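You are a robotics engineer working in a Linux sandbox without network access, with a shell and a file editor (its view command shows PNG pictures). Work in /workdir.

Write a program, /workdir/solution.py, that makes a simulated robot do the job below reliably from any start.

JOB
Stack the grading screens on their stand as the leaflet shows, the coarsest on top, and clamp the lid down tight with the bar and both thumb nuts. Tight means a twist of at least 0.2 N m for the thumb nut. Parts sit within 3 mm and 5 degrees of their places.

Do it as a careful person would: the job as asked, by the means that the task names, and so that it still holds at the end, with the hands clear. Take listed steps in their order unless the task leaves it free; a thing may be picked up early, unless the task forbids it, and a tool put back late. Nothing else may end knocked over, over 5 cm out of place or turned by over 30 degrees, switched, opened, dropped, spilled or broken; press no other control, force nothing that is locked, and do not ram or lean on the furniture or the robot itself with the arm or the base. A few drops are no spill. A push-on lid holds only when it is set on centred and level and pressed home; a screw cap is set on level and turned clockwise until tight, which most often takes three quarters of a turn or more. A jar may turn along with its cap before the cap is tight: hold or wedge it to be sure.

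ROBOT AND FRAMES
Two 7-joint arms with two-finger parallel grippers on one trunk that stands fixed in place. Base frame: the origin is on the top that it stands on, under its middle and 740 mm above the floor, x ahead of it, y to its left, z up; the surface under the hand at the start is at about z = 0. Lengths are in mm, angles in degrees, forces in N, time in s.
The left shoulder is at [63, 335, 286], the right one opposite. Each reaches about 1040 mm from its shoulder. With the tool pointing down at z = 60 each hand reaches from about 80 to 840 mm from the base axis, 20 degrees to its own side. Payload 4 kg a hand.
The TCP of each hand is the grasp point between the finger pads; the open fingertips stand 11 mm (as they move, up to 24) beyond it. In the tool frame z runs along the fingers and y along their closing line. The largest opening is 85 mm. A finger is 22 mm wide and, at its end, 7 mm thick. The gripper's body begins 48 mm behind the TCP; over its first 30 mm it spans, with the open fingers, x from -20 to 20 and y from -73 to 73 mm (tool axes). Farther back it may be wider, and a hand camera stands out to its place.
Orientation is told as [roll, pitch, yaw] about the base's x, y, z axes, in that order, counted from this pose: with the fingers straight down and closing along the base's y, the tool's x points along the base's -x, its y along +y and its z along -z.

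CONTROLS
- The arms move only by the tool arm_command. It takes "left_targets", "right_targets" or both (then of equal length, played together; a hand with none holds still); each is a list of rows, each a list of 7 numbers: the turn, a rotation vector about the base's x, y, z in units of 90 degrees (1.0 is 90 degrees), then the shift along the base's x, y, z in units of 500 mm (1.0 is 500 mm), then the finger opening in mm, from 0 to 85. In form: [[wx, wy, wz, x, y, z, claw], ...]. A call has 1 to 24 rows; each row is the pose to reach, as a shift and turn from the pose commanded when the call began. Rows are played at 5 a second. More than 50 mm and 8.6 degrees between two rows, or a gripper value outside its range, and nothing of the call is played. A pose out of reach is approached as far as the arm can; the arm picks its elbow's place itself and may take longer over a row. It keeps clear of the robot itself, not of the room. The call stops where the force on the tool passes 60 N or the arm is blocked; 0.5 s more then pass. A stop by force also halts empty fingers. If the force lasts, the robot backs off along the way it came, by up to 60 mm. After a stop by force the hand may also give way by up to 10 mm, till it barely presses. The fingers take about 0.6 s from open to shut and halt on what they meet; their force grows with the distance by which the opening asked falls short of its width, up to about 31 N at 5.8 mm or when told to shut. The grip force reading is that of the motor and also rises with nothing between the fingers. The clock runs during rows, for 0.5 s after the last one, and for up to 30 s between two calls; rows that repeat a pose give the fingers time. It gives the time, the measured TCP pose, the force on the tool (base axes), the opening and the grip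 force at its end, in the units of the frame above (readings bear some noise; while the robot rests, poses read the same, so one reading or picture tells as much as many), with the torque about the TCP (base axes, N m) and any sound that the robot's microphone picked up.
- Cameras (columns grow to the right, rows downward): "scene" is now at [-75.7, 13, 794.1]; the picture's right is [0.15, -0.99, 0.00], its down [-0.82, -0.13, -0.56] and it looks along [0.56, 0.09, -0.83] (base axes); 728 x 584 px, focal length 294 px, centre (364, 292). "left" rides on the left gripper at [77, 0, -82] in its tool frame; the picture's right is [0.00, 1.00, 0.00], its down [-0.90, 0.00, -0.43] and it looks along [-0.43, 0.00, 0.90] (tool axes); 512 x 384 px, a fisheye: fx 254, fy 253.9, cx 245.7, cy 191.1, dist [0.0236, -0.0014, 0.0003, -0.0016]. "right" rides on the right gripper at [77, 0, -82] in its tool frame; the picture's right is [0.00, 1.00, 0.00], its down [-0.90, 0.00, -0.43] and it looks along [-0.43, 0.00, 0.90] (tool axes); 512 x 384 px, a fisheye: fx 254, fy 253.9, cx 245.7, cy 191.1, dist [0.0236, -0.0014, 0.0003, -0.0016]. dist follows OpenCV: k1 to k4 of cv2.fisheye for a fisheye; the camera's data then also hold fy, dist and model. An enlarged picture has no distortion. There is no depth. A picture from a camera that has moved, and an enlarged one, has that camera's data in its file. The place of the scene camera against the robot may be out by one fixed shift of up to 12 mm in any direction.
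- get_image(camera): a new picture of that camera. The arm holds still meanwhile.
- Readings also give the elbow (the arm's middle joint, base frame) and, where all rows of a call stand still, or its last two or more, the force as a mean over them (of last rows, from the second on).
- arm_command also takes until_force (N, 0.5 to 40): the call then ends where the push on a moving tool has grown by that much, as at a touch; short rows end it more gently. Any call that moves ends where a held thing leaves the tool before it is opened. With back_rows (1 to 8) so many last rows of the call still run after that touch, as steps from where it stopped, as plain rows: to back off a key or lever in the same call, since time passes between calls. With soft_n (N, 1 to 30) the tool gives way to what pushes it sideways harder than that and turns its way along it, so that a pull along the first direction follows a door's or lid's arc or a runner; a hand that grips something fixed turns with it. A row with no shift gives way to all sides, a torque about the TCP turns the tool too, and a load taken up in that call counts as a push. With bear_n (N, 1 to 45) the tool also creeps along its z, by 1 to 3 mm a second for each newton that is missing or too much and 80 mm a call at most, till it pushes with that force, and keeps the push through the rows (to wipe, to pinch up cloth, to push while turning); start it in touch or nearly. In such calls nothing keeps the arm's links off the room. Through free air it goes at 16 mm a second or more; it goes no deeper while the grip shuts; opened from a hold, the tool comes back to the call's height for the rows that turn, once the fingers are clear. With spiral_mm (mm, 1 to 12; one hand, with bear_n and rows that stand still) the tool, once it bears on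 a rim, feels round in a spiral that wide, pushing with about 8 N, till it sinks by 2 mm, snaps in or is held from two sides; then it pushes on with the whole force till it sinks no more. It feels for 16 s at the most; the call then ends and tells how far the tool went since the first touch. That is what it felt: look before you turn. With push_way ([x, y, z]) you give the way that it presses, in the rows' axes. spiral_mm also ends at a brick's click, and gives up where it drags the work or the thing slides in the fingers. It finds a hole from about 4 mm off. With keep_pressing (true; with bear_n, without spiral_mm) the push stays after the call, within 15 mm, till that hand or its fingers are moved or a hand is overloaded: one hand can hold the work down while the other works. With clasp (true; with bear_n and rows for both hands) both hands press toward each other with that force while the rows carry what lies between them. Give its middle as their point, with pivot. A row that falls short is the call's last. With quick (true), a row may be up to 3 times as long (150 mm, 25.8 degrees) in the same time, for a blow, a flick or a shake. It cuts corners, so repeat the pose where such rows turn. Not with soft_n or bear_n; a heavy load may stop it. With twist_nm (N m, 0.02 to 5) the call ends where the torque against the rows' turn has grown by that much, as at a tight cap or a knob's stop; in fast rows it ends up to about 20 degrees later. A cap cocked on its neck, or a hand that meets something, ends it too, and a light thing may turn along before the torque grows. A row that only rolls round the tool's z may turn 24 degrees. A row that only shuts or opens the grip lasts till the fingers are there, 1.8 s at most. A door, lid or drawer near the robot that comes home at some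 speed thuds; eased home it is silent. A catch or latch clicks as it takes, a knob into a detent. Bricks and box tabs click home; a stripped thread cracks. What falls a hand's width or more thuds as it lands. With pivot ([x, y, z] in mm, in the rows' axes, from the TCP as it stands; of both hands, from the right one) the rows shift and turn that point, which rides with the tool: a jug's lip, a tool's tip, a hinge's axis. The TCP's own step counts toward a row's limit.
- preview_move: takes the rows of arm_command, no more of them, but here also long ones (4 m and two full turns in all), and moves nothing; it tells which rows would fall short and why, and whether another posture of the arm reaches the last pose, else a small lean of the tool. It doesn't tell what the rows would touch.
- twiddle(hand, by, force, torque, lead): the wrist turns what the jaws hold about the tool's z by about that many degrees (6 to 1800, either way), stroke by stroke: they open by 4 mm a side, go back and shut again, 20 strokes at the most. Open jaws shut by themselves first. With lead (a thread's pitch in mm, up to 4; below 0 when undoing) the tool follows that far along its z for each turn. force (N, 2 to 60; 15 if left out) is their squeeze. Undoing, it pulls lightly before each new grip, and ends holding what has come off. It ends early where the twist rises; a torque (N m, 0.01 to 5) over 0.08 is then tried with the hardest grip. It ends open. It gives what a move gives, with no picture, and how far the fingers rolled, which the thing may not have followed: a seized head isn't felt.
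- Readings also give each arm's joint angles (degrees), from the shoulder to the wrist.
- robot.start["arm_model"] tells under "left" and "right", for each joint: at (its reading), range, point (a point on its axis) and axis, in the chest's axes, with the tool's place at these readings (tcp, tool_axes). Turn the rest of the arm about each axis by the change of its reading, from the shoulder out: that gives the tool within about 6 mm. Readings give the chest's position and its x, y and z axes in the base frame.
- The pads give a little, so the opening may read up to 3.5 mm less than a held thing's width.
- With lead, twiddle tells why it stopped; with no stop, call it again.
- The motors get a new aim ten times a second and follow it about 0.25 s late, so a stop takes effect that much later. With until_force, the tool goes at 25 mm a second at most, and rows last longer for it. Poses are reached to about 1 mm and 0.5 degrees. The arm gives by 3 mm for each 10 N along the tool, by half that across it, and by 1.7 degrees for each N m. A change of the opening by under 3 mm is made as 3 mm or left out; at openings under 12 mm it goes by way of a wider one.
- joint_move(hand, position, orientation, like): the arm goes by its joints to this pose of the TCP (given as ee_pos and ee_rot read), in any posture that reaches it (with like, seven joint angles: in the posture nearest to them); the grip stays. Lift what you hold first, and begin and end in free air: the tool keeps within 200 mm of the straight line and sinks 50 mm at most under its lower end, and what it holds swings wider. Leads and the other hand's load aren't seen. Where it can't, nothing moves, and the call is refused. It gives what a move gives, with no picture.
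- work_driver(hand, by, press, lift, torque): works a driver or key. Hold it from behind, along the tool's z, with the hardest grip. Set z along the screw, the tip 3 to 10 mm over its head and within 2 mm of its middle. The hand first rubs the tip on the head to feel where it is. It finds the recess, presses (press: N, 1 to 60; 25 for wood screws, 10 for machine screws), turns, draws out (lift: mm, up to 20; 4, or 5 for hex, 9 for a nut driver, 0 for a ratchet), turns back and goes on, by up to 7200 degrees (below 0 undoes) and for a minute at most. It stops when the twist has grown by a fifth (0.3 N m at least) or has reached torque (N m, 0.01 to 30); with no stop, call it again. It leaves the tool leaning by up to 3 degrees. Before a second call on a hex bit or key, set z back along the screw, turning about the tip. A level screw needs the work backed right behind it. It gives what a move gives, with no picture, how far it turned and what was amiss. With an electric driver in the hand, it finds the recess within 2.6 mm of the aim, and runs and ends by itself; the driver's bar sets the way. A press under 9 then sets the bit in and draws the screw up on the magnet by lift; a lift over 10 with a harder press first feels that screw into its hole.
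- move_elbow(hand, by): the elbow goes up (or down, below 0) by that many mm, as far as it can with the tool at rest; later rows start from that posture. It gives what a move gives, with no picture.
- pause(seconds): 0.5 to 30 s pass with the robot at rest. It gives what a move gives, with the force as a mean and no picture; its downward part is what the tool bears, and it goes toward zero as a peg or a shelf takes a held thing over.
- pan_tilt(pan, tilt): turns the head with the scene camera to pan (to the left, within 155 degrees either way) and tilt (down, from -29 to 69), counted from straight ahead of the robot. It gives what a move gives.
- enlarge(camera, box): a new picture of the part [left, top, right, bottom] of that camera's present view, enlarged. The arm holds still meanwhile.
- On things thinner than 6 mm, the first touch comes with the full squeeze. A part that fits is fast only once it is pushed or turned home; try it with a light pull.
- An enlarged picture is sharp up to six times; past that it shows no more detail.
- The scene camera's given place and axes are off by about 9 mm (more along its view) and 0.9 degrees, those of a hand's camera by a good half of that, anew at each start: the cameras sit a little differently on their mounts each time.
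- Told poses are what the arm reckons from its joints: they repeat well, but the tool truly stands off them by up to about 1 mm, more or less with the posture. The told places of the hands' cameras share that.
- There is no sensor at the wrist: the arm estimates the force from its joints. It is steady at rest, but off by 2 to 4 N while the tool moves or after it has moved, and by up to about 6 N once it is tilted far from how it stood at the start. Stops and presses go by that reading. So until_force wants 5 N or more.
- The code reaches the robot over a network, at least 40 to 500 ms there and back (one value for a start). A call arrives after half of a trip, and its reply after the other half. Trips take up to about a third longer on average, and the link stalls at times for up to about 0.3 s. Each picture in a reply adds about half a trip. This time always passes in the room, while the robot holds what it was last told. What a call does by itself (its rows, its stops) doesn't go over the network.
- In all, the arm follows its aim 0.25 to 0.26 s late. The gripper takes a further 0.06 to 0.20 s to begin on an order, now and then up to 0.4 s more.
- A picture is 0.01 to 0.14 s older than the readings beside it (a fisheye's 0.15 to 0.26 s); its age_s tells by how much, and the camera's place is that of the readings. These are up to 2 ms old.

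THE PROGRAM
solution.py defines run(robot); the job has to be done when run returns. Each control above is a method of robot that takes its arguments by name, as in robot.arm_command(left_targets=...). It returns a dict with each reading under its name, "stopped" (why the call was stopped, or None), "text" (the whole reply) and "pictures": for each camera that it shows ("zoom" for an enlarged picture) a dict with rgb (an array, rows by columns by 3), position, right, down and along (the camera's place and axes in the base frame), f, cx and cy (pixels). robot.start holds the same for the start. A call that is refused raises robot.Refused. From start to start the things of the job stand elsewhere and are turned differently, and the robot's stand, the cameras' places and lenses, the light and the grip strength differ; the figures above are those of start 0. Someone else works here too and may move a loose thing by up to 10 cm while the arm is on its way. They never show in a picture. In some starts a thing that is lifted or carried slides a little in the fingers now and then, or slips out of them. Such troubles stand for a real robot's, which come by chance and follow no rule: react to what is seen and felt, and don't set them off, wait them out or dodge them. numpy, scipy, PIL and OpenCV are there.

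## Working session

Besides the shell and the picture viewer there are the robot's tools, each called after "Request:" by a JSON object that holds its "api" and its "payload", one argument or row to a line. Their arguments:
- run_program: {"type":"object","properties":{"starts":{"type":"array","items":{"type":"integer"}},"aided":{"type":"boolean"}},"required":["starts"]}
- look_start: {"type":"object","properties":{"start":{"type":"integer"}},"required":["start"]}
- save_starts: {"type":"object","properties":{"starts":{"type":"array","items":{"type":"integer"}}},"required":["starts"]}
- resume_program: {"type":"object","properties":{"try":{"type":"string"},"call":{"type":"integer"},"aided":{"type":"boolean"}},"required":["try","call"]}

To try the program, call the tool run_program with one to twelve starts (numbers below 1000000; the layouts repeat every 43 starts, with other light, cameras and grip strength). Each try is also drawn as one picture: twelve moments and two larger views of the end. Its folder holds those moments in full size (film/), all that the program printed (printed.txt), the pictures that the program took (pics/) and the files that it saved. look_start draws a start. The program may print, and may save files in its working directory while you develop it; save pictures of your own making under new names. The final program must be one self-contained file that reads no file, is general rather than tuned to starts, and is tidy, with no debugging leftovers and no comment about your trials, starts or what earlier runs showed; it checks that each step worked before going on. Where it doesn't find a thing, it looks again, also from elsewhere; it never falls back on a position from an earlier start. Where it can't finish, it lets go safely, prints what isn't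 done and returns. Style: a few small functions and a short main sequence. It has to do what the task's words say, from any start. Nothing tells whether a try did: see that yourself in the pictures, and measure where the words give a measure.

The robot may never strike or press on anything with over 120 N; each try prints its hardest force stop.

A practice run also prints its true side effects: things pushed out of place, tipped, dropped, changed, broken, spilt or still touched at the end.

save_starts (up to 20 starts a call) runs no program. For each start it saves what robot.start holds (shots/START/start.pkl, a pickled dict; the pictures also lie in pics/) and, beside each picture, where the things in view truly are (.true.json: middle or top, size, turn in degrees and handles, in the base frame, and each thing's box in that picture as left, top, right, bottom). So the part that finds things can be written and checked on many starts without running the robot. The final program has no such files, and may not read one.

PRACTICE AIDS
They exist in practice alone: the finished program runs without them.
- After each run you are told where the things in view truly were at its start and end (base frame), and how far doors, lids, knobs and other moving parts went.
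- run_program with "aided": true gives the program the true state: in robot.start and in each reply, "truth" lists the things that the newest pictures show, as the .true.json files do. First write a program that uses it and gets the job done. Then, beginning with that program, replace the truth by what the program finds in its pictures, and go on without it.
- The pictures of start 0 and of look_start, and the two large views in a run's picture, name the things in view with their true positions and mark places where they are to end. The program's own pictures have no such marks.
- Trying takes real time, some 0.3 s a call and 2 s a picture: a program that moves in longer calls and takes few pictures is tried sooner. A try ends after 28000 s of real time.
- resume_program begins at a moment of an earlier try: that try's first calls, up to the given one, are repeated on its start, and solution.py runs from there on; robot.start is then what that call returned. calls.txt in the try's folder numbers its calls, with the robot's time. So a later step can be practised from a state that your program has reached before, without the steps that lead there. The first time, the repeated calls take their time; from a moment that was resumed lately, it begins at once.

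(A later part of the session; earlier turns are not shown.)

```bash
cd /workdir; cat src/a_head.py src/b_parts.py src/c_view.py
```

```text
"""Stack the grading screens on their stand and clamp the lid down with the bar and both nuts.

Poses are 4 x 4 matrices in the base frame, in mm and degrees. A part's frame lies under its
middle with x along its tab or its length; the stand's x points to its front. A hand's frame lies
at the TCP with z up the gripper and x away from the camera, as the robot's [roll, pitch, yaw] has it.
"""
from collections import namedtuple
from contextlib import suppress

import cv2
import numpy as np
from scipy.optimize import least_squares
from scipy.spatial.distance import cdist
from scipy.spatial.transform import Rotation

inv, norm = np.linalg.inv, np.linalg.norm


class Mishap(Exception):
    """A step went wrong; it may be tried again."""


class Slip(Mishap):
    """The hand lost what it held."""


class Refusal(Mishap):
    """The robot would not make a move."""


# ---------------------------------------------------------------- geometry

def pose(x=0.0, y=0.0, z=0.0, yaw=0.0, pitch=0.0, roll=0.0):
    """A pose, or a stack of poses where arrays are given."""
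    values = np.stack(np.broadcast_arrays(x, y, z, roll, pitch, yaw), -1)
    matrix = np.tile(np.eye(4), values.shape[:-1] + (1, 1))
    matrix[..., :3, :3] = Rotation.from_euler("xyz", values[..., 3:], degrees=True).as_matrix()
    matrix[..., :3, 3] = values[..., :3]
    return matrix


def raised(frame, by):
    return pose(z=by) @ frame


def place(frame, points):
    """Points of a frame in the base frame."""
    return np.asarray(points, float) @ frame[:3, :3].T + frame[:3, 3]


def turned(frames, edge):
    """An outline's points and tangents in the base frame, for one pose or a stack of them."""
    axes = np.swapaxes(frames[..., :3, :3], -1, -2)
    return np.concatenate([edge[:, :3] @ axes + frames[..., None, :3, 3], edge[:, 3:] @ axes], -1)


def heading(frame):
    return np.degrees(np.arctan2(frame[1, 0], frame[0, 0]))


def flat(frame):
    """The level pose on the bench under a frame."""
    return pose(*frame[:2, 3], 0, heading(frame))


def turn_between(a, b):
    """Rotation vector, in degrees about the base's axes, that takes frame a to frame b."""
    return Rotation.from_matrix(b[:3, :3] @ a[:3, :3].T).as_rotvec(degrees=True)


def apart(a, b):
    """Level distance between two frames."""
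    return norm(a[:2, 3] - b[:2, 3])


def near(a, b, distance, angle):
    return apart(a, b) < distance and norm(turn_between(a, b)) < angle


def mesh(half, step):
    """Points of a level square grid."""
    steps = np.arange(-half, half + 1, step)
    return np.array([(x, y, 0) for x in steps for y in steps], float)


def circle(radius, z, count, x=0.0, y=0.0):
    """Points of a level circle, each with its tangent."""
    angle = (np.arange(count) + 0.5) * 2 * np.pi / count
    cos, sin, zero = np.cos(angle), np.sin(angle), np.zeros(count)
    return np.c_[x + radius * cos, y + radius * sin, zero + z, -sin, cos, zero]


def line(start, end, count):
    """Points of a straight edge, each with its tangent."""
    way = np.subtract(end, start)
    return np.c_[np.linspace(start, end, count), np.tile(way / norm(way), (count, 1))]


def rectangle(half_x, half_y, z, corner, step):
    """The straight parts of a level rectangle's sides."""
    x, y = half_x - corner, half_y - corner
    return np.vstack([line((-x, s * half_y, z), (x, s * half_y, z), int(2 * x / step) + 2) for s in (-1, 1)]
                     + [line((s * half_x, -y, z), (s * half_x, y, z), int(2 * y / step) + 2) for s in (-1, 1)])


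# ---------------------------------------------------------------- the things of the job

ROD, STUD_TOP, PLATE, LEVEL = 74, 196, 16, 26  # rods' offset, their top, the seat's height, the rise per screen

# rim: edges by which a thing is found; paint: points that show its colour; outline: edges that its pose is
# fitted to; bulk: upright blocks (x, y, half length, half width, rounding, top); turns: yaws at which it is the same
Shape = namedtuple("Shape", "rim paint outline bulk turns")

TAB = np.vstack([line((60, y, 22), (83, y, 22), 8) for y in (-10, 10)] + [line((86.5, -7, 22), (86.5, 7, 22), 5)])
RING = Shape(circle(51, 32, 90), circle(50, 32, 48),
             np.vstack([circle(52.3, 31.5, 60), circle(45.3, 3.4, 60), TAB]),
             [(0, 0, 0, 0, 52, 32), (69, 0, 18, 10, 0, 21)], [0])
LID = Shape(np.vstack([circle(22, 24, 40), circle(52, 10, 40)]), circle(16, 24, 24),
            np.vstack([circle(21.6, 23.3, 40), circle(51.8, 10, 60)]),
            [(0, 0, 0, 0, 52, 11), (0, 0, 0, 0, 22, 24)], range(0, 360, 15))
BAR = Shape(rectangle(89, 14, 14, 5, 3), rectangle(84, 8, 14, 0, 6),
            np.vstack([rectangle(89, 14, 14, 7, 5), circle(4.8, 14, 20, -ROD), circle(4.8, 14, 20, ROD)]),
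            [(0, 0, 89, 14, 0, 14)], [0, 180])
BAR_ON_EDGE = Shape(rectangle(89, 7, 28, 3, 3), rectangle(84, 3, 28, 0, 6), rectangle(89, 7, 28, 3, 5),
                    [(0, 0, 89, 7, 0, 28)], [0, 180])
NUT = Shape(circle(13.5, 14, 32), circle(9.5, 14, 24), np.vstack([circle(13.2, 14, 32), circle(3.9, 14, 24)]),
            [(0, 0, 0, 0, 14, 14)], range(0, 360, 15))
WHEEL_ENDS = np.vstack([line((x, -5, 13.5), (x, 5, 13.5), 7) for x in (-14.5, 14.5)])
WHEEL_ARCS = np.vstack([turned(pose(0, y, 13.5, roll=90), circle(13.3, 0, 36)[:18]) for y in (-7, 7)])
NUT_ON_RIM = Shape(np.vstack([WHEEL_ENDS] + [line((-9, y, 24), (9, y, 24), 10) for y in (-7, 7)]),
                   rectangle(11, 4.5, 13.5, 0, 3), np.vstack([WHEEL_ENDS, WHEEL_ARCS]),
                   [(0, 0, 14, 7, 0, 27)], [0, 180])
PLATE_EDGE = rectangle(65.2, 95.2, 13.5, 8, 12)
STAND = Shape(np.vstack([rectangle(65, 95, 16, 5, 5), circle(53, 19, 40)]), rectangle(58, 66, 16, 0, 8),
              np.vstack([PLATE_EDGE] + [circle(3.75, 17.2, 16, x, y) for x in (-52, 52) for y in (-82, 82)]
                        + [circle(2.9, STUD_TOP, 16, 0, y) for y in (-ROD, ROD)]),
              [(0, 0, 65, 95, 0, 19), (0, -ROD, 0, 0, 7, STUD_TOP), (0, ROD, 0, 0, 7, STUD_TOP)], [0, 180])

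# Ranges of hue, saturation and brightness, with the bench as white; the surer colours come first.
Part = namedtuple("Part", "shape hue saturation brightness")
ANY_HUE = (-60, 300)
PARTS = {
    "stand": Part(STAND, ANY_HUE, (0, 0.2), (0.25, 0.8)),
    "blue screen": Part(RING, (200, 240), (0.2, 1), (0.15, 9)),
    "green screen": Part(RING, (105, 155), (0.18, 1), (0.15, 9)),
    "yellow screen": Part(RING, (36, 55), (0.3, 1), (0.2, 9)),
    "red screen": Part(RING, (-15, 15), (0.22, 1), (0.2, 9)),
    "bar": Part(BAR, (22, 36), (0.27, 1), (0.35, 9)),
    "lid": Part(LID, ANY_HUE, (0, 1), (0, 0.5)),
    "pan": Part(RING, ANY_HUE, (0, 0.22), (0.35, 9)),
    "nut": Part(NUT, (33, 70), (0.25, 1), (0.4, 9)),
}
TOPPLED = {"bar": BAR_ON_EDGE, "nut": NUT_ON_RIM}  # how a part may land when it falls

# The leaflet's steps: each part and its seat on the stand, tabs to the front.
STEPS = [(name, pose(z=PLATE + level * LEVEL)) for level, name in enumerate(
    ["pan", "blue screen", "green screen", "yellow screen", "red screen", "lid"])]
STEPS += [("bar", pose(z=170, yaw=90)), ("nut", pose(y=-ROD, z=184)), ("nut", pose(y=ROD, z=184))]

# frame: the hand in the part's frame; exact: fit to set the part on the stand, not only to shift it on the bench
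Grip = namedtuple("Grip", "frame width exact cost")


def finger_reach(opening):
    """How far the fingertips stand beyond the TCP."""
    return 24 - 13 * (opening / 85) ** 2.2


def grip(x, tip, width, lean, exact, cost=0, yaw=0, around=0):
    """A grip whose lowest fingertip corner is at height tip."""
    tip += 11 * abs(np.sin(np.radians(lean)))
    frame = pose(yaw=around) @ pose(x, 0, tip, yaw, lean) @ pose(z=finger_reach(width))
    return Grip(frame, width, exact, cost + 0.4 * abs(lean))


def grips(shape):
    leans = (0, 10, -10, 20, -20, 30, -30, 40, -40)
    if shape is RING:
        return ([grip(71 - 0.27 * min(lean, 0), 4, 20, lean, -20 <= lean <= 30) for lean in leans if lean >= -30]
                + [grip(71 + 0.27 * max(lean, 0), 4, 20, lean, False, 3, 180) for lean in leans if lean <= 30]
                + [grip(50, 14, 3.5, lean, False, 8, yaw, around)
                   for lean in leans[:5] for yaw in (90, -90) for around in range(45, 316, 45)])
    if shape is BAR:
        return [grip(x, 2.5, 28, lean, x == 0 and abs(lean) <= 20, 0.15 * abs(x))
                for lean in leans for x in (0, -45, 45)]
    if shape is BAR_ON_EDGE or shape is NUT_ON_RIM:
        return [grip(0, 19, 20, lean, False) for lean in leans]
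    if shape is LID:
        return [grip(-4 * np.tan(np.radians(lean)), 13, 44, lean, -10 <= lean <= 30) for lean in leans]
    return [grip(-4 * np.tan(np.radians(lean)), 2.5, 27.5, lean, lean == 0) for lean in leans]


# ---------------------------------------------------------------- seeing

def within(values, low, high):
    return (values >= low) & (values <= high)


def told_camera(picture):
    camera, axes = pose(*picture["position"]), np.column_stack([picture[axis] for axis in ("right", "down", "along")])
    camera[:3, :3] = Rotation.from_matrix(axes).as_matrix()
    return camera


class View:
    """A picture with its camera's pose; a hand's picture also knows where that hand's fingers are."""

    def __init__(self, picture, hand=None, mount=None, opening=0.0):
        self.picture, self.hand, self.opening = picture, hand, opening
        self.camera = told_camera(picture) if hand is None else hand @ mount
        self.rgb = cv2.GaussianBlur(np.asarray(picture["rgb"], np.float32), (0, 0), 0.6)
        self.full = 240.0  # the red value from which the picture is burnt out

    def balance(self, bench):
        """Scale the colours so that these points, most of them bare bench, are white."""
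        shown = self.colours(self.project(bench[None]))[0][self.sees(bench)]
        if len(shown) < 30:
            shown = self.rgb.reshape(-1, 3)
        white = np.median(shown, axis=0)
        self.rgb, self.full = self.rgb / white, self.full / white[0]
        return self

    def project(self, points):
        lens = self.picture
        x, y, z = np.moveaxis(place(inv(self.camera), points), -1, 0)
        if lens.get("model") == "fisheye":
            radius = np.hypot(x, y) + 1e-9
            angle = np.minimum(np.arctan2(radius, z), 1.5)
            scale = angle * np.polyval([*lens["dist"][::-1], 1], angle ** 2) / radius
        else:
            scale = 1 / np.maximum(z, 1e-3)
        return np.stack([lens["f"] * x * scale + lens["cx"], lens.get("fy", lens["f"]) * y * scale + lens["cy"]], -1)

    def project_edge(self, edge):
        """An outline's pixels and its directions there."""
        pixels = self.project(edge[..., :3])
        along = self.project(edge[..., :3] + 0.1 * edge[..., 3:]) - pixels
        return pixels, along / (norm(along, axis=-1, keepdims=True) + 1e-9)

    def colours(self, pixels):
        return cv2.remap(self.rgb, pixels.astype(np.float32), None, cv2.INTER_LINEAR, borderMode=cv2.BORDER_REPLICATE)

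    def painted(self, part, rgb):
        """Which of these colours are the part's; a warm one turns yellower where it is burnt out."""
        hue, saturation, brightness = np.moveaxis(cv2.cvtColor(rgb, cv2.COLOR_RGB2HSV), -1, 0)
        hue, drift = (hue + 60) % 360 - 60, 24 * (rgb[..., 0] > self.full)
        return (within(hue, part.hue[0], part.hue[1] + drift) & within(saturation, *part.saturation)
                & within(brightness, *part.brightness))

    def sees(self, points, posts=()):
        """Which points lie in the picture, neither behind the camera's own gripper nor behind a post."""
        pixels, (height, width) = self.project(points), self.rgb.shape[:2]
        seen = np.all((pixels > 2) & (pixels < [width - 3, height - 3]), axis=-1)
        if self.hand is not None:
            eye, local = place(inv(self.hand), self.camera[:3, 3]), place(inv(self.hand), points)
            seen &= norm(pixels - [self.picture["cx"], self.picture["cy"]], axis=-1) < 1.08 * self.picture["f"]
            for face in (-11, -4, 4, 11):
                share = (face - eye[0]) / np.maximum(local[..., 0] - eye[0], 1e-6)
                _, y, z = np.moveaxis(eye + (local - eye) * share[..., None], -1, 0)
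                aside, above = np.abs(y) - self.opening / 2, z + finger_reach(self.opening) + 2
                finger = (above > 0) & (aside > -1.5) & (aside < np.maximum(10, above - 10))
                seen &= ~((share < 1) & (finger | (z > 44)))
        sight = self.camera[:3, 3] - points
        for x, y, radius, top in posts:
            to_post = [x, y] - points[..., :2]
            share = (to_post * sight[..., :2]).sum(-1) / (sight[..., :2] ** 2 + 1e-9).sum(-1)
            share = np.clip(share, 0, np.minimum((top - points[..., 2]) / sight[..., 2], 1))
            seen &= (norm(to_post - sight[..., :2] * share[..., None], axis=-1) > radius) | (share < 0)
        return seen


class Plan:
    """A square of the bench as seen from straight above, rebuilt from one view."""

    def __init__(self, view, frame, half, cell, posts=()):
        self.view, self.frame, self.cell, self.posts = view, frame, cell, posts
        self.steps = np.arange(-half, half + cell / 2, cell)
        self.layers = {}

    def layer(self, z):
        """Colours, edge directions (as doubled angles) and visibility at a height."""
        if z not in self.layers:
            x, y = np.meshgrid(self.steps, self.steps)
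            points = place(self.frame, np.dstack([x, y, np.full_like(x, z)]))
            rgb, seen = self.view.colours(self.view.project(points)), self.view.sees(points, self.posts)
            smooth = cv2.GaussianBlur(np.sqrt(rgb), (0, 0), 0.6)
            slope = cv2.Sobel(smooth, -1, 1, 0) + 1j * cv2.Sobel(smooth, -1, 0, 1)
            edges = (slope ** 2).sum(2) / ((np.abs(slope) ** 2).sum(2) + 0.03)
            self.layers[z] = rgb, edges * seen, seen
        return self.layers[z]

    def total(self, layer, points, weights):
        """For every cell, the weighted sum of a layer over points set off from that cell."""
        cells = np.rint(points[:, 1::-1] / self.cell).astype(int)
        reach = np.abs(cells).max()
        kernel = np.zeros((2 * reach + 1,) * 2, np.float32)
        np.add.at(kernel, tuple((cells + reach).T), weights)
        return cv2.filter2D(layer.astype(np.float32), -1, kernel, borderType=cv2.BORDER_CONSTANT)

    def rim_match(self, rim):
        """For every cell, how well the edges there follow a rim."""
        score = 0
        for z in set(rim[:, 2]):
            level, edges = rim[rim[:, 2] == z], self.layer(z)[1]
            across = -(level[:, 3] + 1j * level[:, 4]) ** 2
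            score = score + self.total(edges.real, level, across.real) + self.total(edges.imag, level, across.imag)
        return np.maximum(score / len(rim), 0)

    def candidates(self, part, count):
        """The best places for a part, as (score, pose)."""
        shape = part.shape
        rgb, _, seen = self.layer(shape.paint[0, 2])
        paint, scores = self.view.painted(part, rgb) & seen, []
        if shape is NUT:  # brass turns white where it mirrors a lamp
            around = cv2.morphologyEx(rgb[..., 0], cv2.MORPH_OPEN, np.ones((int(40 / self.cell),) * 2))
            burnt = (rgb[..., 0] > self.view.full) & (rgb[..., 0] > 1.06 * around)
            paint |= seen & (burnt | (rgb[..., 0] > np.maximum(1.2 * around, 1.1)))
        yaws = range(0, 180, 6) if len(shape.turns) == 2 else [0]
        for yaw in yaws:
            points, rim = turned(pose(yaw=yaw), shape.paint), turned(pose(yaw=yaw), shape.rim)
            share, visible = (self.total(layer, points, 1 / len(points)) for layer in (paint, seen))
            if shape is NUT:
                share -= self.total(paint, circle(25, 0, 32), 1 / 32)
            scores.append(share * self.rim_match(rim) / np.maximum(visible, 0.6) ** 1.7)
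        best, found = np.max(scores, axis=0), []
        for _ in range(count):
            row, column = np.unravel_index(best.argmax(), best.shape)
            yaw = yaws[np.argmax([score[row, column] for score in scores])]
            where = self.frame @ pose(self.steps[column], self.steps[row], 0, yaw)
            found.append((float(best[row, column]), turn_to_tab(self.view, part, where) if shape is RING else where))
            cv2.circle(best, (int(column), int(row)), int(24 / self.cell), 0, -1)
        return found


def shows_colour(view, part, where):
    """Whether a view shows the part's colour at that pose."""
    points = place(where, part.shape.paint[:, :3])
    seen = view.sees(points)
    return view.painted(part, view.colours(view.project(points[None])))[0, seen].sum() > 0.5 * seen.sum()


def contrast(view, edges, gap):
    """For each of several outlines, how clearly the colours differ gap pixels to either side of it."""
    pixels, along = view.project_edge(edges)
    across = gap * along[..., ::-1] * [1, -1]
    step = ((view.colours(pixels + across) ** 0.5 - view.colours(pixels - across) ** 0.5) ** 2).sum(-1)
    return step / (step + 0.01)


def turn_to_tab(view, part, ring):
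    """A ring's pose, turned to where its tab shows."""
    frames = ring @ pose(yaw=np.arange(0, 360, 2))
    edges, faces = turned(frames, TAB), turned(frames, TAB * [0.96, 0.7, 1, 1, 1, 1])[..., :3]
    painted = view.painted(part, view.colours(view.project(faces)))
    score = contrast(view, edges, 1.5) * view.sees(edges[..., :3]) * painted
    return frames[score.mean(1).argmax()]
```

```bash
cd /workdir; cat src/d_fit.py src/e_arm.py
```

```text
def trace(view, edge, reach):
    """The picture's edges within reach (pixels) of an outline: their pixels, normals and weights."""
    pixels, along = view.project_edge(edge)
    normal = along[:, ::-1] * [1, -1]
    offsets = np.arange(-reach - 1, reach + 1.25, 0.5)
    grid = pixels[:, None] + offsets[:, None] * normal[:, None]
    profile = np.mean([view.colours(grid + k * along[:, None]) for k in (-1, 0, 1)], axis=0) ** 0.5
    slope = norm(profile[:, 2:] - profile[:, :-2], axis=2)
    before, peak, after = slope[:, :-2], slope[:, 1:-1], slope[:, 2:]
    strength = np.where((peak >= before) & (peak >= after), peak, 0)
    best = np.arange(len(edge)), (np.sqrt(strength) * np.exp(-0.5 * (offsets[2:-2] / reach) ** 2)).argmax(1)
    shift = offsets[2:-2][best[1]] + 0.25 * ((after - before) / np.maximum(2 * peak - before - after, 1e-6))[best]
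    weight = (strength[best] ** 2 + 1e-9) / (strength[best] ** 2 + 0.015 ** 2)
    return pixels + np.clip(shift, -reach, reach)[:, None] * normal, normal, weight * view.sees(edge[:, :3])


def damped(misses, scale):
    """Misses shrunk so that large ones count for little."""
    return np.sign(misses) * scale * np.sqrt(np.log1p((misses / scale) ** 2))


def fit(sights, start, spread, reaches):
    """The parameters for which sights(parameters), a list of (view, outline), follows the pictures' edges.

    Also gives the share of the outlines' visible points that then lie on an edge.
    """
    x = start / spread
    for reach in reaches:
        traces = [trace(view, edge, reach) for view, edge in sights(x * spread)]
        weights = np.concatenate([weight for _, _, weight in traces])

        def misses(x):
            return np.concatenate([((view.project(edge[:, :3]) - pixels) * normal).sum(1)
                                   for (view, edge), (pixels, normal, _) in zip(sights(x * spread), traces)])

        x = least_squares(lambda x: np.r_[damped(misses(x) * weights, reach / 4), 0.5 * x], x, max_nfev=12).x
    return x * spread, float(np.sum(weights * (np.abs(misses(x)) < 1)) / max(np.count_nonzero(weights), 20))


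def fit_pose(view, outline, guess, spread, pivot=np.eye(4)):
    """A part's pose near a guess, and how well its outline shows there.

    spread is how far it may be off (x, y, z, yaw, pitch, roll) about a pivot in the part's frame.
    """
    def posed(x):
        return guess @ pivot @ pose(*np.transpose(x)) @ inv(pivot)

    spread, pool, random = np.maximum(spread, 1e-3), np.zeros((1, 6)), np.random.default_rng(0)
    for scale, gap in ((1, 3), (0.4, 2), (0.2, 1.5), (0.08, 1)):
        trials = np.vstack([pool, random.choice(pool, 900) + scale * spread * random.normal(size=(900, 6))])
        edges = turned(posed(trials), outline)
        seen = view.sees(edges[len(pool) - 1, :, :3])
        score = (contrast(view, edges, gap) * seen).sum(1) / max(seen.sum(), 1)
        pool = trials[np.argsort(score - 0.003 * ((trials / spread) ** 2).sum(1))[-30:]]
    x, support = fit(lambda x: [(view, turned(posed(x), outline))], pool[-1], spread, (2.5, 2, 1.5))
    return posed(x), support


def fit_mount(views, mount, stand):
    """How a camera truly sits on its hand, and where the stand is, from several views of the stand."""
    def sights(x, outline):
        for view in views:
            view.camera = view.hand @ mount @ pose(*x[:6])
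        return [(view, turned(stand @ pose(*x[6:]), outline)) for view in views]

    spread = np.array([5, 5, 5, 0.6, 0.6, 0.6, 8, 8, 1, 3, 0.1, 0.1])
    x, _ = fit(lambda x: sights(x, PLATE_EDGE), np.zeros(12), spread, (14, 8, 4))
    x, support = fit(lambda x: sights(x, STAND.outline), x, spread, (3, 2, 1.5))
    return mount @ pose(*x[:6]), stand @ pose(*x[6:]), support


# ---------------------------------------------------------------- keeping clear

def blocks(frame, bulk):
    """Upright blocks in the base frame, as rows of x, y, yaw, half length, half width, rounding, top."""
    return [(*place(frame, (x, y, 0))[:2], np.radians(heading(frame)), half_x, half_y, rounding, top + frame[2, 3])
            for x, y, half_x, half_y, rounding, top in bulk]


def distances(points, obstacles):
    """How far each point is from the nearest block."""
    x, y, yaw, half_x, half_y, rounding, top = np.transpose(obstacles)
    local = (points[..., :1] - x + 1j * (points[..., 1:2] - y)) * np.exp(-1j * yaw)

    def outside(a, b):
        return np.hypot(np.maximum(a, 0), np.maximum(b, 0)) + np.minimum(np.maximum(a, b), 0)

    beside = outside(np.abs(local.real) - half_x, np.abs(local.imag) - half_y) - rounding
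    return outside(beside, points[..., 2:3] - top).min(-1)


def clearance(balls, obstacles):
    """The least gap between balls (x, y, z, radius) and blocks."""
    return (distances(balls, obstacles) - balls[:, 3]).min()


def gap_between(balls, others):
    return (cdist(balls[:, :3], others[:, :3]) - balls[:, 3:] - others[:, 3]).min()


def hand_balls(hand, opening):
    """Balls that fill the gripper, its camera and the wrist."""
    half, tip = opening / 2, -finger_reach(opening)
    side = [(x, half + 3.5, tip + z, 5) for x in (-6.5, 6.5) for z in (4, 13, 22)]
    side += [(0, half + 11, tip + 37, 15), (0, half / 2 + 30, 40, 20), (0, half / 6 + 43, 67, 23), (-50, 22, 148, 30)]
    balls = np.array(side + [(x, -y, z, radius) for x, y, z, radius in side]
                     + [(0, 0, 80, 34), (-76, 0, 97, 24), (-40, 0, 100, 28), (30, 0, 100, 28)]
                     + [(0, 0, z, 46) for z in range(140, 320, 40)], float)
    return np.c_[place(hand, balls[:, :3]), balls[:, 3]]


def part_balls(frame, shape):
    """Small balls round a part's lower edge."""
    return np.c_[place(frame, shape.outline[::3, :3] * [1, 1, 0] + [0, 0, 3]), np.full(len(shape.outline[::3]), 3)]


# ---------------------------------------------------------------- an arm

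TIGHT, FIRM = 0.22, 0.7  # N m: the twist that a nut must bear, and the most that it is given

# What a hand holds: the thing, its pose in the hand, the width that the fingers felt and where the hand took it
Load = namedtuple("Load", "thing held width take")


class Arm:
    """One arm: its kinematics, its moves and its camera."""

    LOW, HIGH = np.array([-172, -100, -170, 14, -170, 6, -173]), np.array([172, 120, 170, 143, 170, 115, 173])

    def __init__(self, robot, side):
        self.robot, self.side, self.reading = robot, side, robot.start
        self.model = {key: np.array(value, float) for key, value in robot.start["arm_model"][side].items()}
        self.chest = np.array(robot.start["chest position"], float)
        self.shoulder = self.model["point"][1] + self.chest
        self.aim, self.claw = self.hand, 85.0  # the pose and the opening last commanded
        self.mount = inv(self.hand) @ told_camera(robot.start["pictures"][side])
        self.stand, self.level = None, 0.0  # the stand's pose and the bench's height as this arm measures them
        self.load = None

    def read(self, key):
        return np.array(self.reading[f"{self.side}_{key}"], float)

    @property
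    def hand(self):
        return pose(*self.read("ee_pos"), *self.read("ee_rot")[::-1])

    @property
    def joints(self):
        return self.read("joint angles")

    def forward(self, joints):
        """The hand's pose, and a point and the axis of each joint."""
        model, turn, shift, points, axes = self.model, np.eye(3), self.chest, [], []
        for point, axis, angle in zip(model["point"], model["axis"], np.radians(joints - model["at"])):
            points.append(turn @ point + shift)
            axes.append(turn @ axis)
            turn = turn @ cv2.Rodrigues(axis * angle)[0]
            shift = points[-1] - turn @ point
        hand = np.eye(4)
        hand[:3, :3], hand[:3, 3] = turn @ model["tool_axes"].T * [-1, 1, -1], turn @ model["tcp"] + shift
        return hand, np.array(points), np.array(axes)

    def solve(self, goal):
        """Joint angles for a pose with the elbow straight up, or None."""
        x, y, z = place(goal, (0, 0, 309.5)) - self.shoulder
        if not 245 < norm([x, y, z]) < 735:
            return None
        joints = np.array([self.model["axis"][0, 2] * np.degrees(np.arctan2(y, x)), 30, 0, 90, 0, 60, 0])
        hand, _, axes = self.forward(joints)
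        joints[6] = turn_between(hand, goal) @ axes[6]
        free = [0, 1, 3, 4, 5, 6]
        for _ in range(25):
            hand, points, axes = self.forward(joints)
            error = np.r_[(goal - hand)[:3, 3] / 300, np.radians(turn_between(hand, goal))]
            if np.abs(error).max() < 5e-4:
                joints = (joints + 180) % 360 - 180
                return joints if self.margin(joints) > 0 else None
            jacobian = np.c_[np.cross(axes, hand[:3, 3] - points) / 300, axes].T[:, free]
            step = np.linalg.solve(jacobian.T @ jacobian + 1e-4 * np.eye(6), jacobian.T @ error)
            joints[free] += np.degrees(step * min(1, 0.5 / np.abs(step).max()))
        return None

    def margin(self, joints):
        """Degrees left to the nearest joint limit or stretched joint."""
        return min((joints - self.LOW).min(), (self.HIGH - joints).min())

    def link_balls(self, points):
        """Balls that fill the upper arm and the forearm."""
        upper, fore = np.linspace(points[1], points[3], 9)[4:], np.linspace(points[3], points[5], 8)[1:]
        return np.vstack([np.c_[upper, np.full(5, 55)], np.c_[fore, np.full(7, 48)]])

    def balls(self, joints):
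        """Balls that fill the arm, its hand and what that holds."""
        hand, points, _ = self.forward(joints)
        held = [part_balls(hand @ self.load.held, self.load.thing.shape)] if self.load else []
        return np.vstack([self.link_balls(points), hand_balls(hand, float(self.read("gripper_width"))), *held])

    def call(self, control, aim=None, **arguments):
        """Use one of the robot's controls, which is to end at aim; gives why it stopped, or None."""
        try:
            self.reading = getattr(self.robot, control)(**arguments)
        except self.robot.Refused as refusal:
            raise Refusal(f"{control} was refused: {refusal}") from refusal
        stopped = self.reading["stopped"]
        self.aim = self.hand if stopped or aim is None or norm((aim - self.hand)[:3, 3]) > 5 else aim
        if self.load and (self.read("gripper_width") < self.load.width - 2.5 or "left the tool" in str(stopped)):
            raise Slip(f"the {self.load.thing.name} slipped out of the fingers")
        return stopped

    def swing(self, goal, joints):
        """Go to a pose by the joints."""
        angles = Rotation.from_matrix(goal[:3, :3]).as_euler("xyz", degrees=True)
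        stopped = self.call("joint_move", goal, hand=self.side, position=goal[:3, 3].tolist(),
                            orientation=angles.tolist(), like=joints.tolist())
        if stopped:
            raise Mishap(stopped)

    def slide(self, goal, step=20, angle=4, **options):
        """Go straight to a pose, step mm or angle degrees a row; gives why it stopped, or None."""
        shift, turn = (goal - self.aim)[:3, 3], turn_between(self.aim, goal)
        count = int(np.clip(np.ceil(max(norm(shift) / step, norm(turn) / angle)), 1, 24))
        rows = [[*(turn * share / 90).tolist(), *(shift * share / 500).tolist(), self.claw]
                for share in np.arange(1, count + 1) / count]
        return self.call("arm_command", goal, **{f"{self.side}_targets": rows}, **options)

    def rise(self, by, step=20):
        return self.slide(raised(self.aim, by), step)

    def stay(self, aim, **options):
        rows = [[0, 0, 0, 0, 0, 0, self.claw]] * 2
        return self.call("arm_command", aim, **{f"{self.side}_targets": rows}, **options)

    def jaws(self, opening):
        self.load = None
        if opening != self.claw:
            self.claw = float(opening)
            self.stay(self.aim)

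    def twist(self):
        """Spin the nut between the fingers down by some turns and let go of it; gives whether it bore the twist."""
        self.load = None
        stopped = self.call("twiddle", hand=self.side, by=900, force=15, torque=TIGHT, lead=1.25)
        log("twiddle", stopped, self.reading.get("fingers rolled"), show(self.hand), self.joints)
        self.claw = 48.0
        self.stay(None)
        return "rose to the torque" in str(stopped)

    def nip(self):
        """Turn a seated nut on slowly with the hardest grip, till it is firm or the fingers slide on it."""
        self.jaws(0)
        stopped = self.slide(self.aim @ pose(yaw=-60), angle=2.5, twist_nm=FIRM)
        log("nip", bool(stopped), show(self.hand))
        self.jaws(48)

    def look(self):
        self.call("pause", self.aim, seconds=0.5)
        return self.view(self.robot.get_image(camera=self.side))

    def view(self, reply):
        return View(reply["pictures"][self.side], self.hand, self.mount, float(self.read("gripper_width")))
```

```bash
cd /workdir; cat src/f_bench.py src/g_motion.py
```

```text
# ---------------------------------------------------------------- what lies where

class Thing:
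    """A loose part as last seen."""

    def __init__(self, name, where, score=0.0, shape=None):
        self.name, self.pose, self.score, self.shape = name, where, score, shape or PARTS[name].shape
        self.top = np.array([0.0, 0.0, 1.0])  # the way that its proper top faces, as far as is known

    @property
    def on_bench(self):
        return self.pose[2, 3] < PLATE - 4

    @property
    def bulk(self):
        return blocks(self.pose, self.shape.bulk)


class Bench:
    """The stand, the room round it, the parts that are on the stand and the loose ones."""

    def __init__(self, views, shoulders):
        ahead = place(pose(380, -100), mesh(240, 12))
        self.views = [view.balance(ahead) for view in views]
        self.robot = [(-10, 0, 0, 15, 0, 48, 900)] + [(x, y, 0, 0, 0, 54, 345) for x, y, _ in shoulders]
        self.things, self.mounted, self.felt = [], [], []
        found = [Plan(view, pose(400, -130), 450, 3).candidates(PARTS["stand"], 1)[0] for view in views]
        score, self.stand = max(found, key=lambda hit: hit[0])
        if score < 0.5:
            raise Mishap("the stand is not in sight")
        behind, before = np.array_split(self.warmth(330), 2, axis=1)
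        if np.nanmean(before) > np.nanmean(behind):
            self.stand = self.stand @ pose(yaw=180)
        self.lost = self.stand  # where a thing was last missed
        for view in views:
            self.measure_room()
            self.note(view, self.stand, 600, 3)

    def refine(self, view):
        """Correct the stand's place from a view of it from above."""
        score, stand = Plan(view, self.stand, 170, 2).candidates(PARTS["stand"], 1)[0]
        if score > 0.5:
            self.stand = fit_pose(view, PLATE_EDGE, alike(stand, STAND, heading(self.stand))[0], (2, 2, 0, 3, 0, 0))[0]
        self.measure_room()

    def learn(self, views):
        """Take in the room and the loose things from further views."""
        self.views += views
        self.measure_room()
        for view in views:
            self.note(view, self.stand, 540, 3)
        self.things = list(filter(self.could_lie, self.things))
        log("room", [int(v) for v in self.limits], [(t.name, t.pose[:2, 3].round().tolist(), round(t.score, 2)) for t in self.things])

    def warmth(self, half):
        """How much warmer than the bench all is round the stand, in cells of 5 mm: walls and leaflet are."""
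        steps = np.arange(-half, half + 1, 5)
        points = place(self.stand, np.dstack([*np.meshgrid(steps, steps), np.zeros((len(steps),) * 2)]))
        total, count = 0, 0
        for view in self.views:
            rgb = view.colours(view.project(points)) + 0.02
            warmth = np.log(rgb[..., 0] / rgb[..., 2])
            plain = cv2.erode(np.uint8((np.abs(warmth) < 0.35) & (rgb[..., 1] > 0.3)), np.ones((3, 3)))
            weight = view.sees(points) * plain * (1 if view.hand is not None else 0.3)
            total, count = total + weight * np.clip(warmth, 0, 0.08), count + weight
        count = count * (distances(points, self.robot + self.loose()) > 14)
        return np.where(count > 0, total / np.maximum(count, 1e-6), np.nan)

    def measure_room(self):
        """Find the wall behind the stand, the wall beside it and the leaflet that leans in their corner."""
        warmth, steps = self.warmth(650), np.arange(-650, 651, 5)

        def border(rows, band, start, end):
            """Where, going from start to end, the bench gives way to something warmer."""
            profile = np.ma.median(np.ma.masked_invalid(rows[within(steps, *band)]), axis=0)
            window = np.linspace(0.3, 1, 20)
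            rise = np.convolve(profile.filled(0.04), np.r_[window, 0, -window[::-1]], "same") * np.sign(end - start)
            return steps[np.where((steps - start) * (steps - end) <= 0, rise, -1).argmax()]

        back, side = border(warmth, (-330, -60), -250, -550), border(warmth.T, (-130, 230), 300, 600)
        foot = border(warmth, (side - 380, side - 80), -100, back + 60)
        self.limits = back, side, foot
        leaflet = [(foot - setback - 300, side, 300, 455, 0, top) for setback, top in ((0, 95), (60, 185), (120, 275))]
        walls = [(back - 500, 0, 500, 2000, 0, 2000), (0, side + 500, 2000, 500, 0, 2000)]
        next_workplace = [(-600, -1100, 750, 500, 0, 275)]
        self.room = self.robot + blocks(self.stand, walls + leaflet + next_workplace)

    def stack(self, steps):
        return [block for name, seat in steps for block in blocks(self.stand @ seat, PARTS[name].shape.bulk)]

    def loose(self, but=None):
        return [block for thing in self.things if thing is not but for block in thing.bulk] + self.felt

    def fixed(self):
        return self.room + blocks(self.stand, STAND.bulk) + self.stack(self.mounted)

    def balance(self, view):
        back, side, foot = self.limits
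        points = mesh(500, 15)
        x, y, _ = points.T
        inside = within(x, np.where(y < -30, back, foot), 329) & (y < side) & (np.hypot(x, y) > 110)
        return view.balance(place(self.stand, points[inside]))

    def note(self, view, around, half, cell):
        """Take in the loose things that a view shows in a square; gives those that it showed."""
        posts = [(x, y, rounding + half_y + half / 25, top) for x, y, _, half_x, half_y, rounding, top
                 in blocks(self.stand, STAND.bulk[1:]) + self.stack(self.mounted) if half_x < 50]
        plan, shown = Plan(view, pose(*around[:2, 3]), half, cell, posts), []
        wanted = [name for name, _ in STEPS[len(self.mounted):]]
        for name in filter(wanted.count, PARTS):
            part = PARTS[name]
            shapes = [part.shape] + ([TOPPLED[name]] if name in TOPPLED and name == wanted[0] and half < 400 else [])
            hits = [Thing(name, where, score, shape) for shape in shapes
                    for score, where in plan.candidates(part._replace(shape=shape), 4) if score > 0.55]
            hits = sorted(filter(self.could_lie, hits), key=lambda hit: -hit.score)
            hits = [hit for k, hit in enumerate(hits) if all(apart(hit.pose, other.pose) > 24 for other in hits[:k])]
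            shown += [self.remember(view, hit, posts) for hit in hits[:3 if name == "nut" else 1]]
        return shown

    def could_lie(self, new):
        """Whether a part can be there at all: on the stand's part of the bench and in no surer thing."""
        order = list(PARTS)
        surer = [block for thing in self.things if order.index(thing.name) < order.index(new.name) and thing.on_bench
                 for block in thing.bulk]
        x, y, _ = place(inv(self.stand), new.pose[:3, 3])
        others = self.fixed() + surer if new.name in ("lid", "pan", "nut") else self.robot
        return x < 420 and np.hypot(x, y) < 580 and distances(new.pose[:3, 3], others) > 0.5 * new.shape.bulk[0][4]

    def remember(self, view, new, posts):
        for old in self.things:
            if old.name == new.name and (new.name != "nut" or apart(old.pose, new.pose) < 45):
                nearby = apart(old.pose, new.pose) < 45
                in_sight = view.sees(place(old.pose, old.shape.outline[:, :3]), posts).mean() > 0.9
                if (view.hand is not None or not nearby) and (new.score > old.score - 0.1 or in_sight):
                    old.pose, old.score, old.shape = new.pose, new.score, new.shape
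                return old
        self.things.append(new)
        return new

    def forget(self, thing):
        self.things.remove(thing)
        self.lost = thing.pose

    def next_of(self, name):
        """The surest loose thing of that name, or None."""
        return max([thing for thing in self.things if thing.name == name], default=None,
                   key=lambda thing: thing.score - apart(thing.pose, self.stand) / 2000)


# ---------------------------------------------------------------- choosing grips

HOVER, CRUISE, PLAY = 80, 300, 20  # rise over a grip, height for travelling, opening beyond a part's width

# take and put: the hand's poses at the part and where it is to go; seated: that is its seat on the stand
Move = namedtuple("Move", "worth arm grip take put seated", defaults=(None, False))


def ease(arm, hand, opening, obstacles, rise):
    """How well an arm can work at a pose and rise from it: up to 0, or None where it can't."""
    gap = clearance(hand_balls(hand, opening), obstacles)
    joints = [arm.solve(frame) if gap > 3 else None for frame in (hand, raised(hand, rise))]
    if any(angles is None for angles in joints):
        return None
    gap = min(gap, *(clearance(arm.link_balls(arm.forward(angles)[1]), obstacles) - 10 for angles in joints))
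    margin = min(arm.margin(angles) for angles in joints)
    across = max(-hand[1, 3] * np.sign(arm.shoulder[1]), 0)
    return None if gap < 3 else 1.5 * min(gap - 15, 0) + 0.8 * min(margin - 10, 0) - across / 100


def best_hand(arm, frames, hold, obstacles, rise, cost=0.0):
    """The best of the hand's poses for a grip on a part at any of these poses, as (worth, pose), or None."""
    best = None
    for order, frame in enumerate(frames):
        worth = ease(arm, frame @ hold.frame, hold.width + PLAY, obstacles, rise)
        if worth is not None and (best is None or worth - cost * order > best[0] + 1):
            best = worth - cost * order, frame @ hold.frame
        if best and best[0] >= -cost * order - 1:
            break
    return best


def alike(frame, shape, yaw):
    """The poses in which a part looks the same, those nearest to a heading first."""
    return sorted(frame @ pose(yaw=shape.turns), key=lambda option: abs((heading(option) - yaw + 180) % 360 - 180))


def takes(arms, thing, obstacles, exact=False):
    """The ways to take a thing, the best first."""
    moves = []
    for arm in arms:
        frames = alike(thing.pose, thing.shape, heading(arm.aim))
        for hold in grips(thing.shape):
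            suits = not exact or (hold.exact and arm.stand is not None)
            best = suits and best_hand(arm, frames, hold, obstacles, HOVER)
            if best:
                moves.append(Move(best[0] - hold.cost - 5 * (arm.stand is None), arm, hold, best[1]))
    return sorted(moves, key=lambda move: -move.worth)


def plan_mount(bench, arms, thing, seat, obstacles):
    """The best way to take a part and set it on its seat, or None."""
    at_seat, best = bench.room + blocks(bench.stand, STAND.bulk[1:]), None
    for move in takes(arms, thing, obstacles, exact=True):
        if best and best.worth >= move.worth:
            break
        seats = alike(move.arm.stand @ seat, thing.shape, heading(bench.stand))
        put = best_hand(move.arm, seats, move.grip, at_seat, STUD_TOP + 35 - seat[2, 3], 0.2)
        if put and (best is None or move.worth + put[0] > best.worth):
            best = move._replace(worth=move.worth + put[0], put=put[1], seated=True)
    return best


def plan_shift(bench, arms, thing, seat):
    """The best way to shift a part to a free spot from which it can be set on its seat, or None.

    A nut that lies upside down is stood on its rim there.
    """
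    now = bench.fixed() + bench.loose(thing)
    later, size, upend = now + bench.stack(STEPS), sum(thing.shape.bulk[0][3:5]), thing.top[2] < -0.5
    spots = [pose(*place(bench.stand, (x, y, 0))[:2]) for x, y, _ in mesh(360, 40)
             if 150 < np.hypot(x, y) < 400 and x < 270 and y > -290]
    spots = [spot for spot in spots if distances(spot[:3, 3], later) > size + 30 + 40 * upend]
    spots.sort(key=lambda spot: apart(spot, thing.pose) + apart(spot, bench.stand))
    for move in [move for move in takes(arms, thing, now) if not upend or abs(move.take[2, 0]) > 0.45][:8]:
        turn = pose(z=14.5, pitch=80 * np.sign(move.take[2, 0])) @ pose(z=-7) if upend else np.eye(4)
        for where in (spot @ pose(yaw=yaw) for spot in spots for yaw in range(0, 360, 30)):
            if clearance(part_balls(where, thing.shape), later) < 30:
                continue
            put = best_hand(move.arm, [where @ turn], move.grip, now, HOVER)
            onward = put and put[0] > -6 and plan_mount(bench, arms, Thing(thing.name, where), seat, later)
            if onward and onward.worth > -12:
                return move._replace(put=put[1])
    return None


def plan_move(bench, arms, thing, seat, shift):
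    """How to handle a thing next: to its seat where that goes well and no shift is asked for."""
    obstacles = bench.loose(thing) + (bench.fixed() if thing.on_bench else bench.room + blocks(bench.stand, STAND.bulk))
    if thing.shape is not PARTS[thing.name].shape:
        move = next(iter(takes(arms, thing, obstacles)), None)
    else:
        move = None if shift or thing.top[2] < -0.5 else plan_mount(bench, arms, thing, seat, obstacles)
        if move is None or (move.worth < -18 and thing.on_bench):
            other = plan_shift(bench, arms, thing, seat)
            move = other if other and (move is None or other.worth > move.worth + 8) else move
    if move is None:
        bench.forget(thing)
        bench.felt = []
        raise Mishap(f"no hand can take the {thing.name}")
    return move


def in_the_way(bench, arms):
    """A part to shift first, with its seat: it lies where the next one goes, or the stack would hem it in."""
    def worth(thing, steps):
        return max([move.worth for move in takes(arms, thing, bench.fixed() + bench.stack(steps))], default=-99)

    name, seat = STEPS[len(bench.mounted)]
    hold, where = grips(PARTS[name].shape)[0], bench.stand @ seat
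    needed = np.vstack([hand_balls(where @ hold.frame, hold.width + PLAY), part_balls(where, PARTS[name].shape)])
    for thing in bench.things:
        turn = [step[0] for step in STEPS].index(thing.name)
        if thing.name != name and turn > len(bench.mounted) and apart(thing.pose, bench.stand) < 200:
            if clearance(needed, thing.bulk) < 8 or worth(thing, STEPS[:turn]) < min(-14, worth(thing, []) - 5):
                return thing, STEPS[turn][1]
    return None


# ---------------------------------------------------------------- finding ways

def sweep(arm, joints):
    """The arm's balls all along a way through these joint angles."""
    return [arm.balls(angles) for start, end in zip(joints, joints[1:])
            for angles in np.linspace(start, end, int(np.max(np.abs(end - start) / [2, 2, 3, 3, 4, 4, 8])) + 2)]


def tucked(swivel, roll):
    """Joint angles with the hand high up and near the shoulder."""
    return np.array([swivel, -3, 0, 95, 0, 88, roll], float)


def lifted(arm, joints, share=1.0):
    """Joint angles with the hand above its place, at that share of the way to the height for travelling."""
    hand = arm.forward(joints)[0]
    inward, above = (arm.shoulder - hand[:3, 3]) * [1, 1, 0], raised(hand, share * max(CRUISE - hand[2, 3], 0))
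    options = (arm.solve(pose(*part * inward) @ above) for part in (0, 0.1, 0.2, -0.2))
    return next((angles for angles in options if angles is not None), tucked(joints[0], joints[6]))


def plan_way(bench, arm, goal, others=None, skip=0):
    """Joint angles to pass on a clear way to a goal, and the least gap; so many of the shortest ways are skipped."""
    start = arm.joints
    up, over = lifted(arm, start), lifted(arm, goal)
    x, y, _ = bench.stand[:3, 3] - arm.shoulder
    middle = arm.model["axis"][0, 2] * np.degrees(np.arctan2(y, x))
    obstacles, options = bench.fixed() + bench.loose() + [(0, 0, 0, 0, 0, 5000, 0)], []
    ways = [[], [up], [over], [up, over], [lifted(arm, start, 0.5), up, over, lifted(arm, goal, 0.5)],
            [up, tucked(start[0], start[6]), tucked(goal[0], goal[6]), over],
            [up, tucked(middle, start[6]), tucked(middle, goal[6]), over]]
    for vias in ways[skip:]:
        swept = sweep(arm, [start, *vias, goal])
        gaps = np.array([min(clearance(balls, obstacles), np.inf if others is None else gap_between(balls, others))
                         for balls in swept])
        risk = (np.maximum(35 - gaps, 0) ** 2).sum() + 1e5 * (gaps < min(gaps[0], 4) - 1).sum()
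        options.append((risk + 5 * len(gaps) + 60 * len(vias), gaps.min() - min(gaps[0] - 8, 0), vias))
        if gaps.min() > 35:
            break
    _, gap, vias = min(options, key=lambda option: option[0])
    return [start, *vias, goal], gap


def follow(arm, way, goal):
    """Go along a way by the joints, in pieces that stay near their straight lines."""
    for start, end in zip(way, way[1:]):
        if np.abs(end - start).max() < 2 and end is not way[-1]:
            continue
        first, middle, last = (arm.forward(angles)[0] for angles in (start, (start + end) / 2, end))
        if norm((middle - (first + last) / 2)[:3, 3]) > 120 or middle[2, 3] < min(first[2, 3], last[2, 3]) - 35:
            follow(arm, [start, (start + end) / 2], middle)
        arm.swing(goal if end is way[-1] else last, end)


def make_room(bench, idle, busy, swept):
    """Fold the idle arm away, or raise it, where it is near what the busy one sweeps."""
    if gap_between(idle.balls(idle.joints), swept) > 70:
        return

    def worth(joints):
        return min(gap_between(idle.balls(joints), swept), 150) - 0.3 * np.abs(joints - idle.joints).max()

    rests = [tucked(swivel, roll) - [0, 0, 0, 50 * high, 0, 30 * high, 0]
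             for swivel in range(-120, 121, 10) for roll in (idle.joints[6], 0) for high in (0, 1)]
    rests = [rest for rest in rests if clearance(idle.balls(rest), bench.fixed()) > 35]
    for rest in sorted(rests, key=worth, reverse=True):
        way, gap = plan_way(bench, idle, rest, busy.balls(busy.joints))
        if gap > 0 and gap_between(idle.balls(rest), swept) > 20:
            with suppress(Refusal):
                return follow(idle, way, idle.forward(rest)[0])
    raise Mishap("the other arm can't make room")
```

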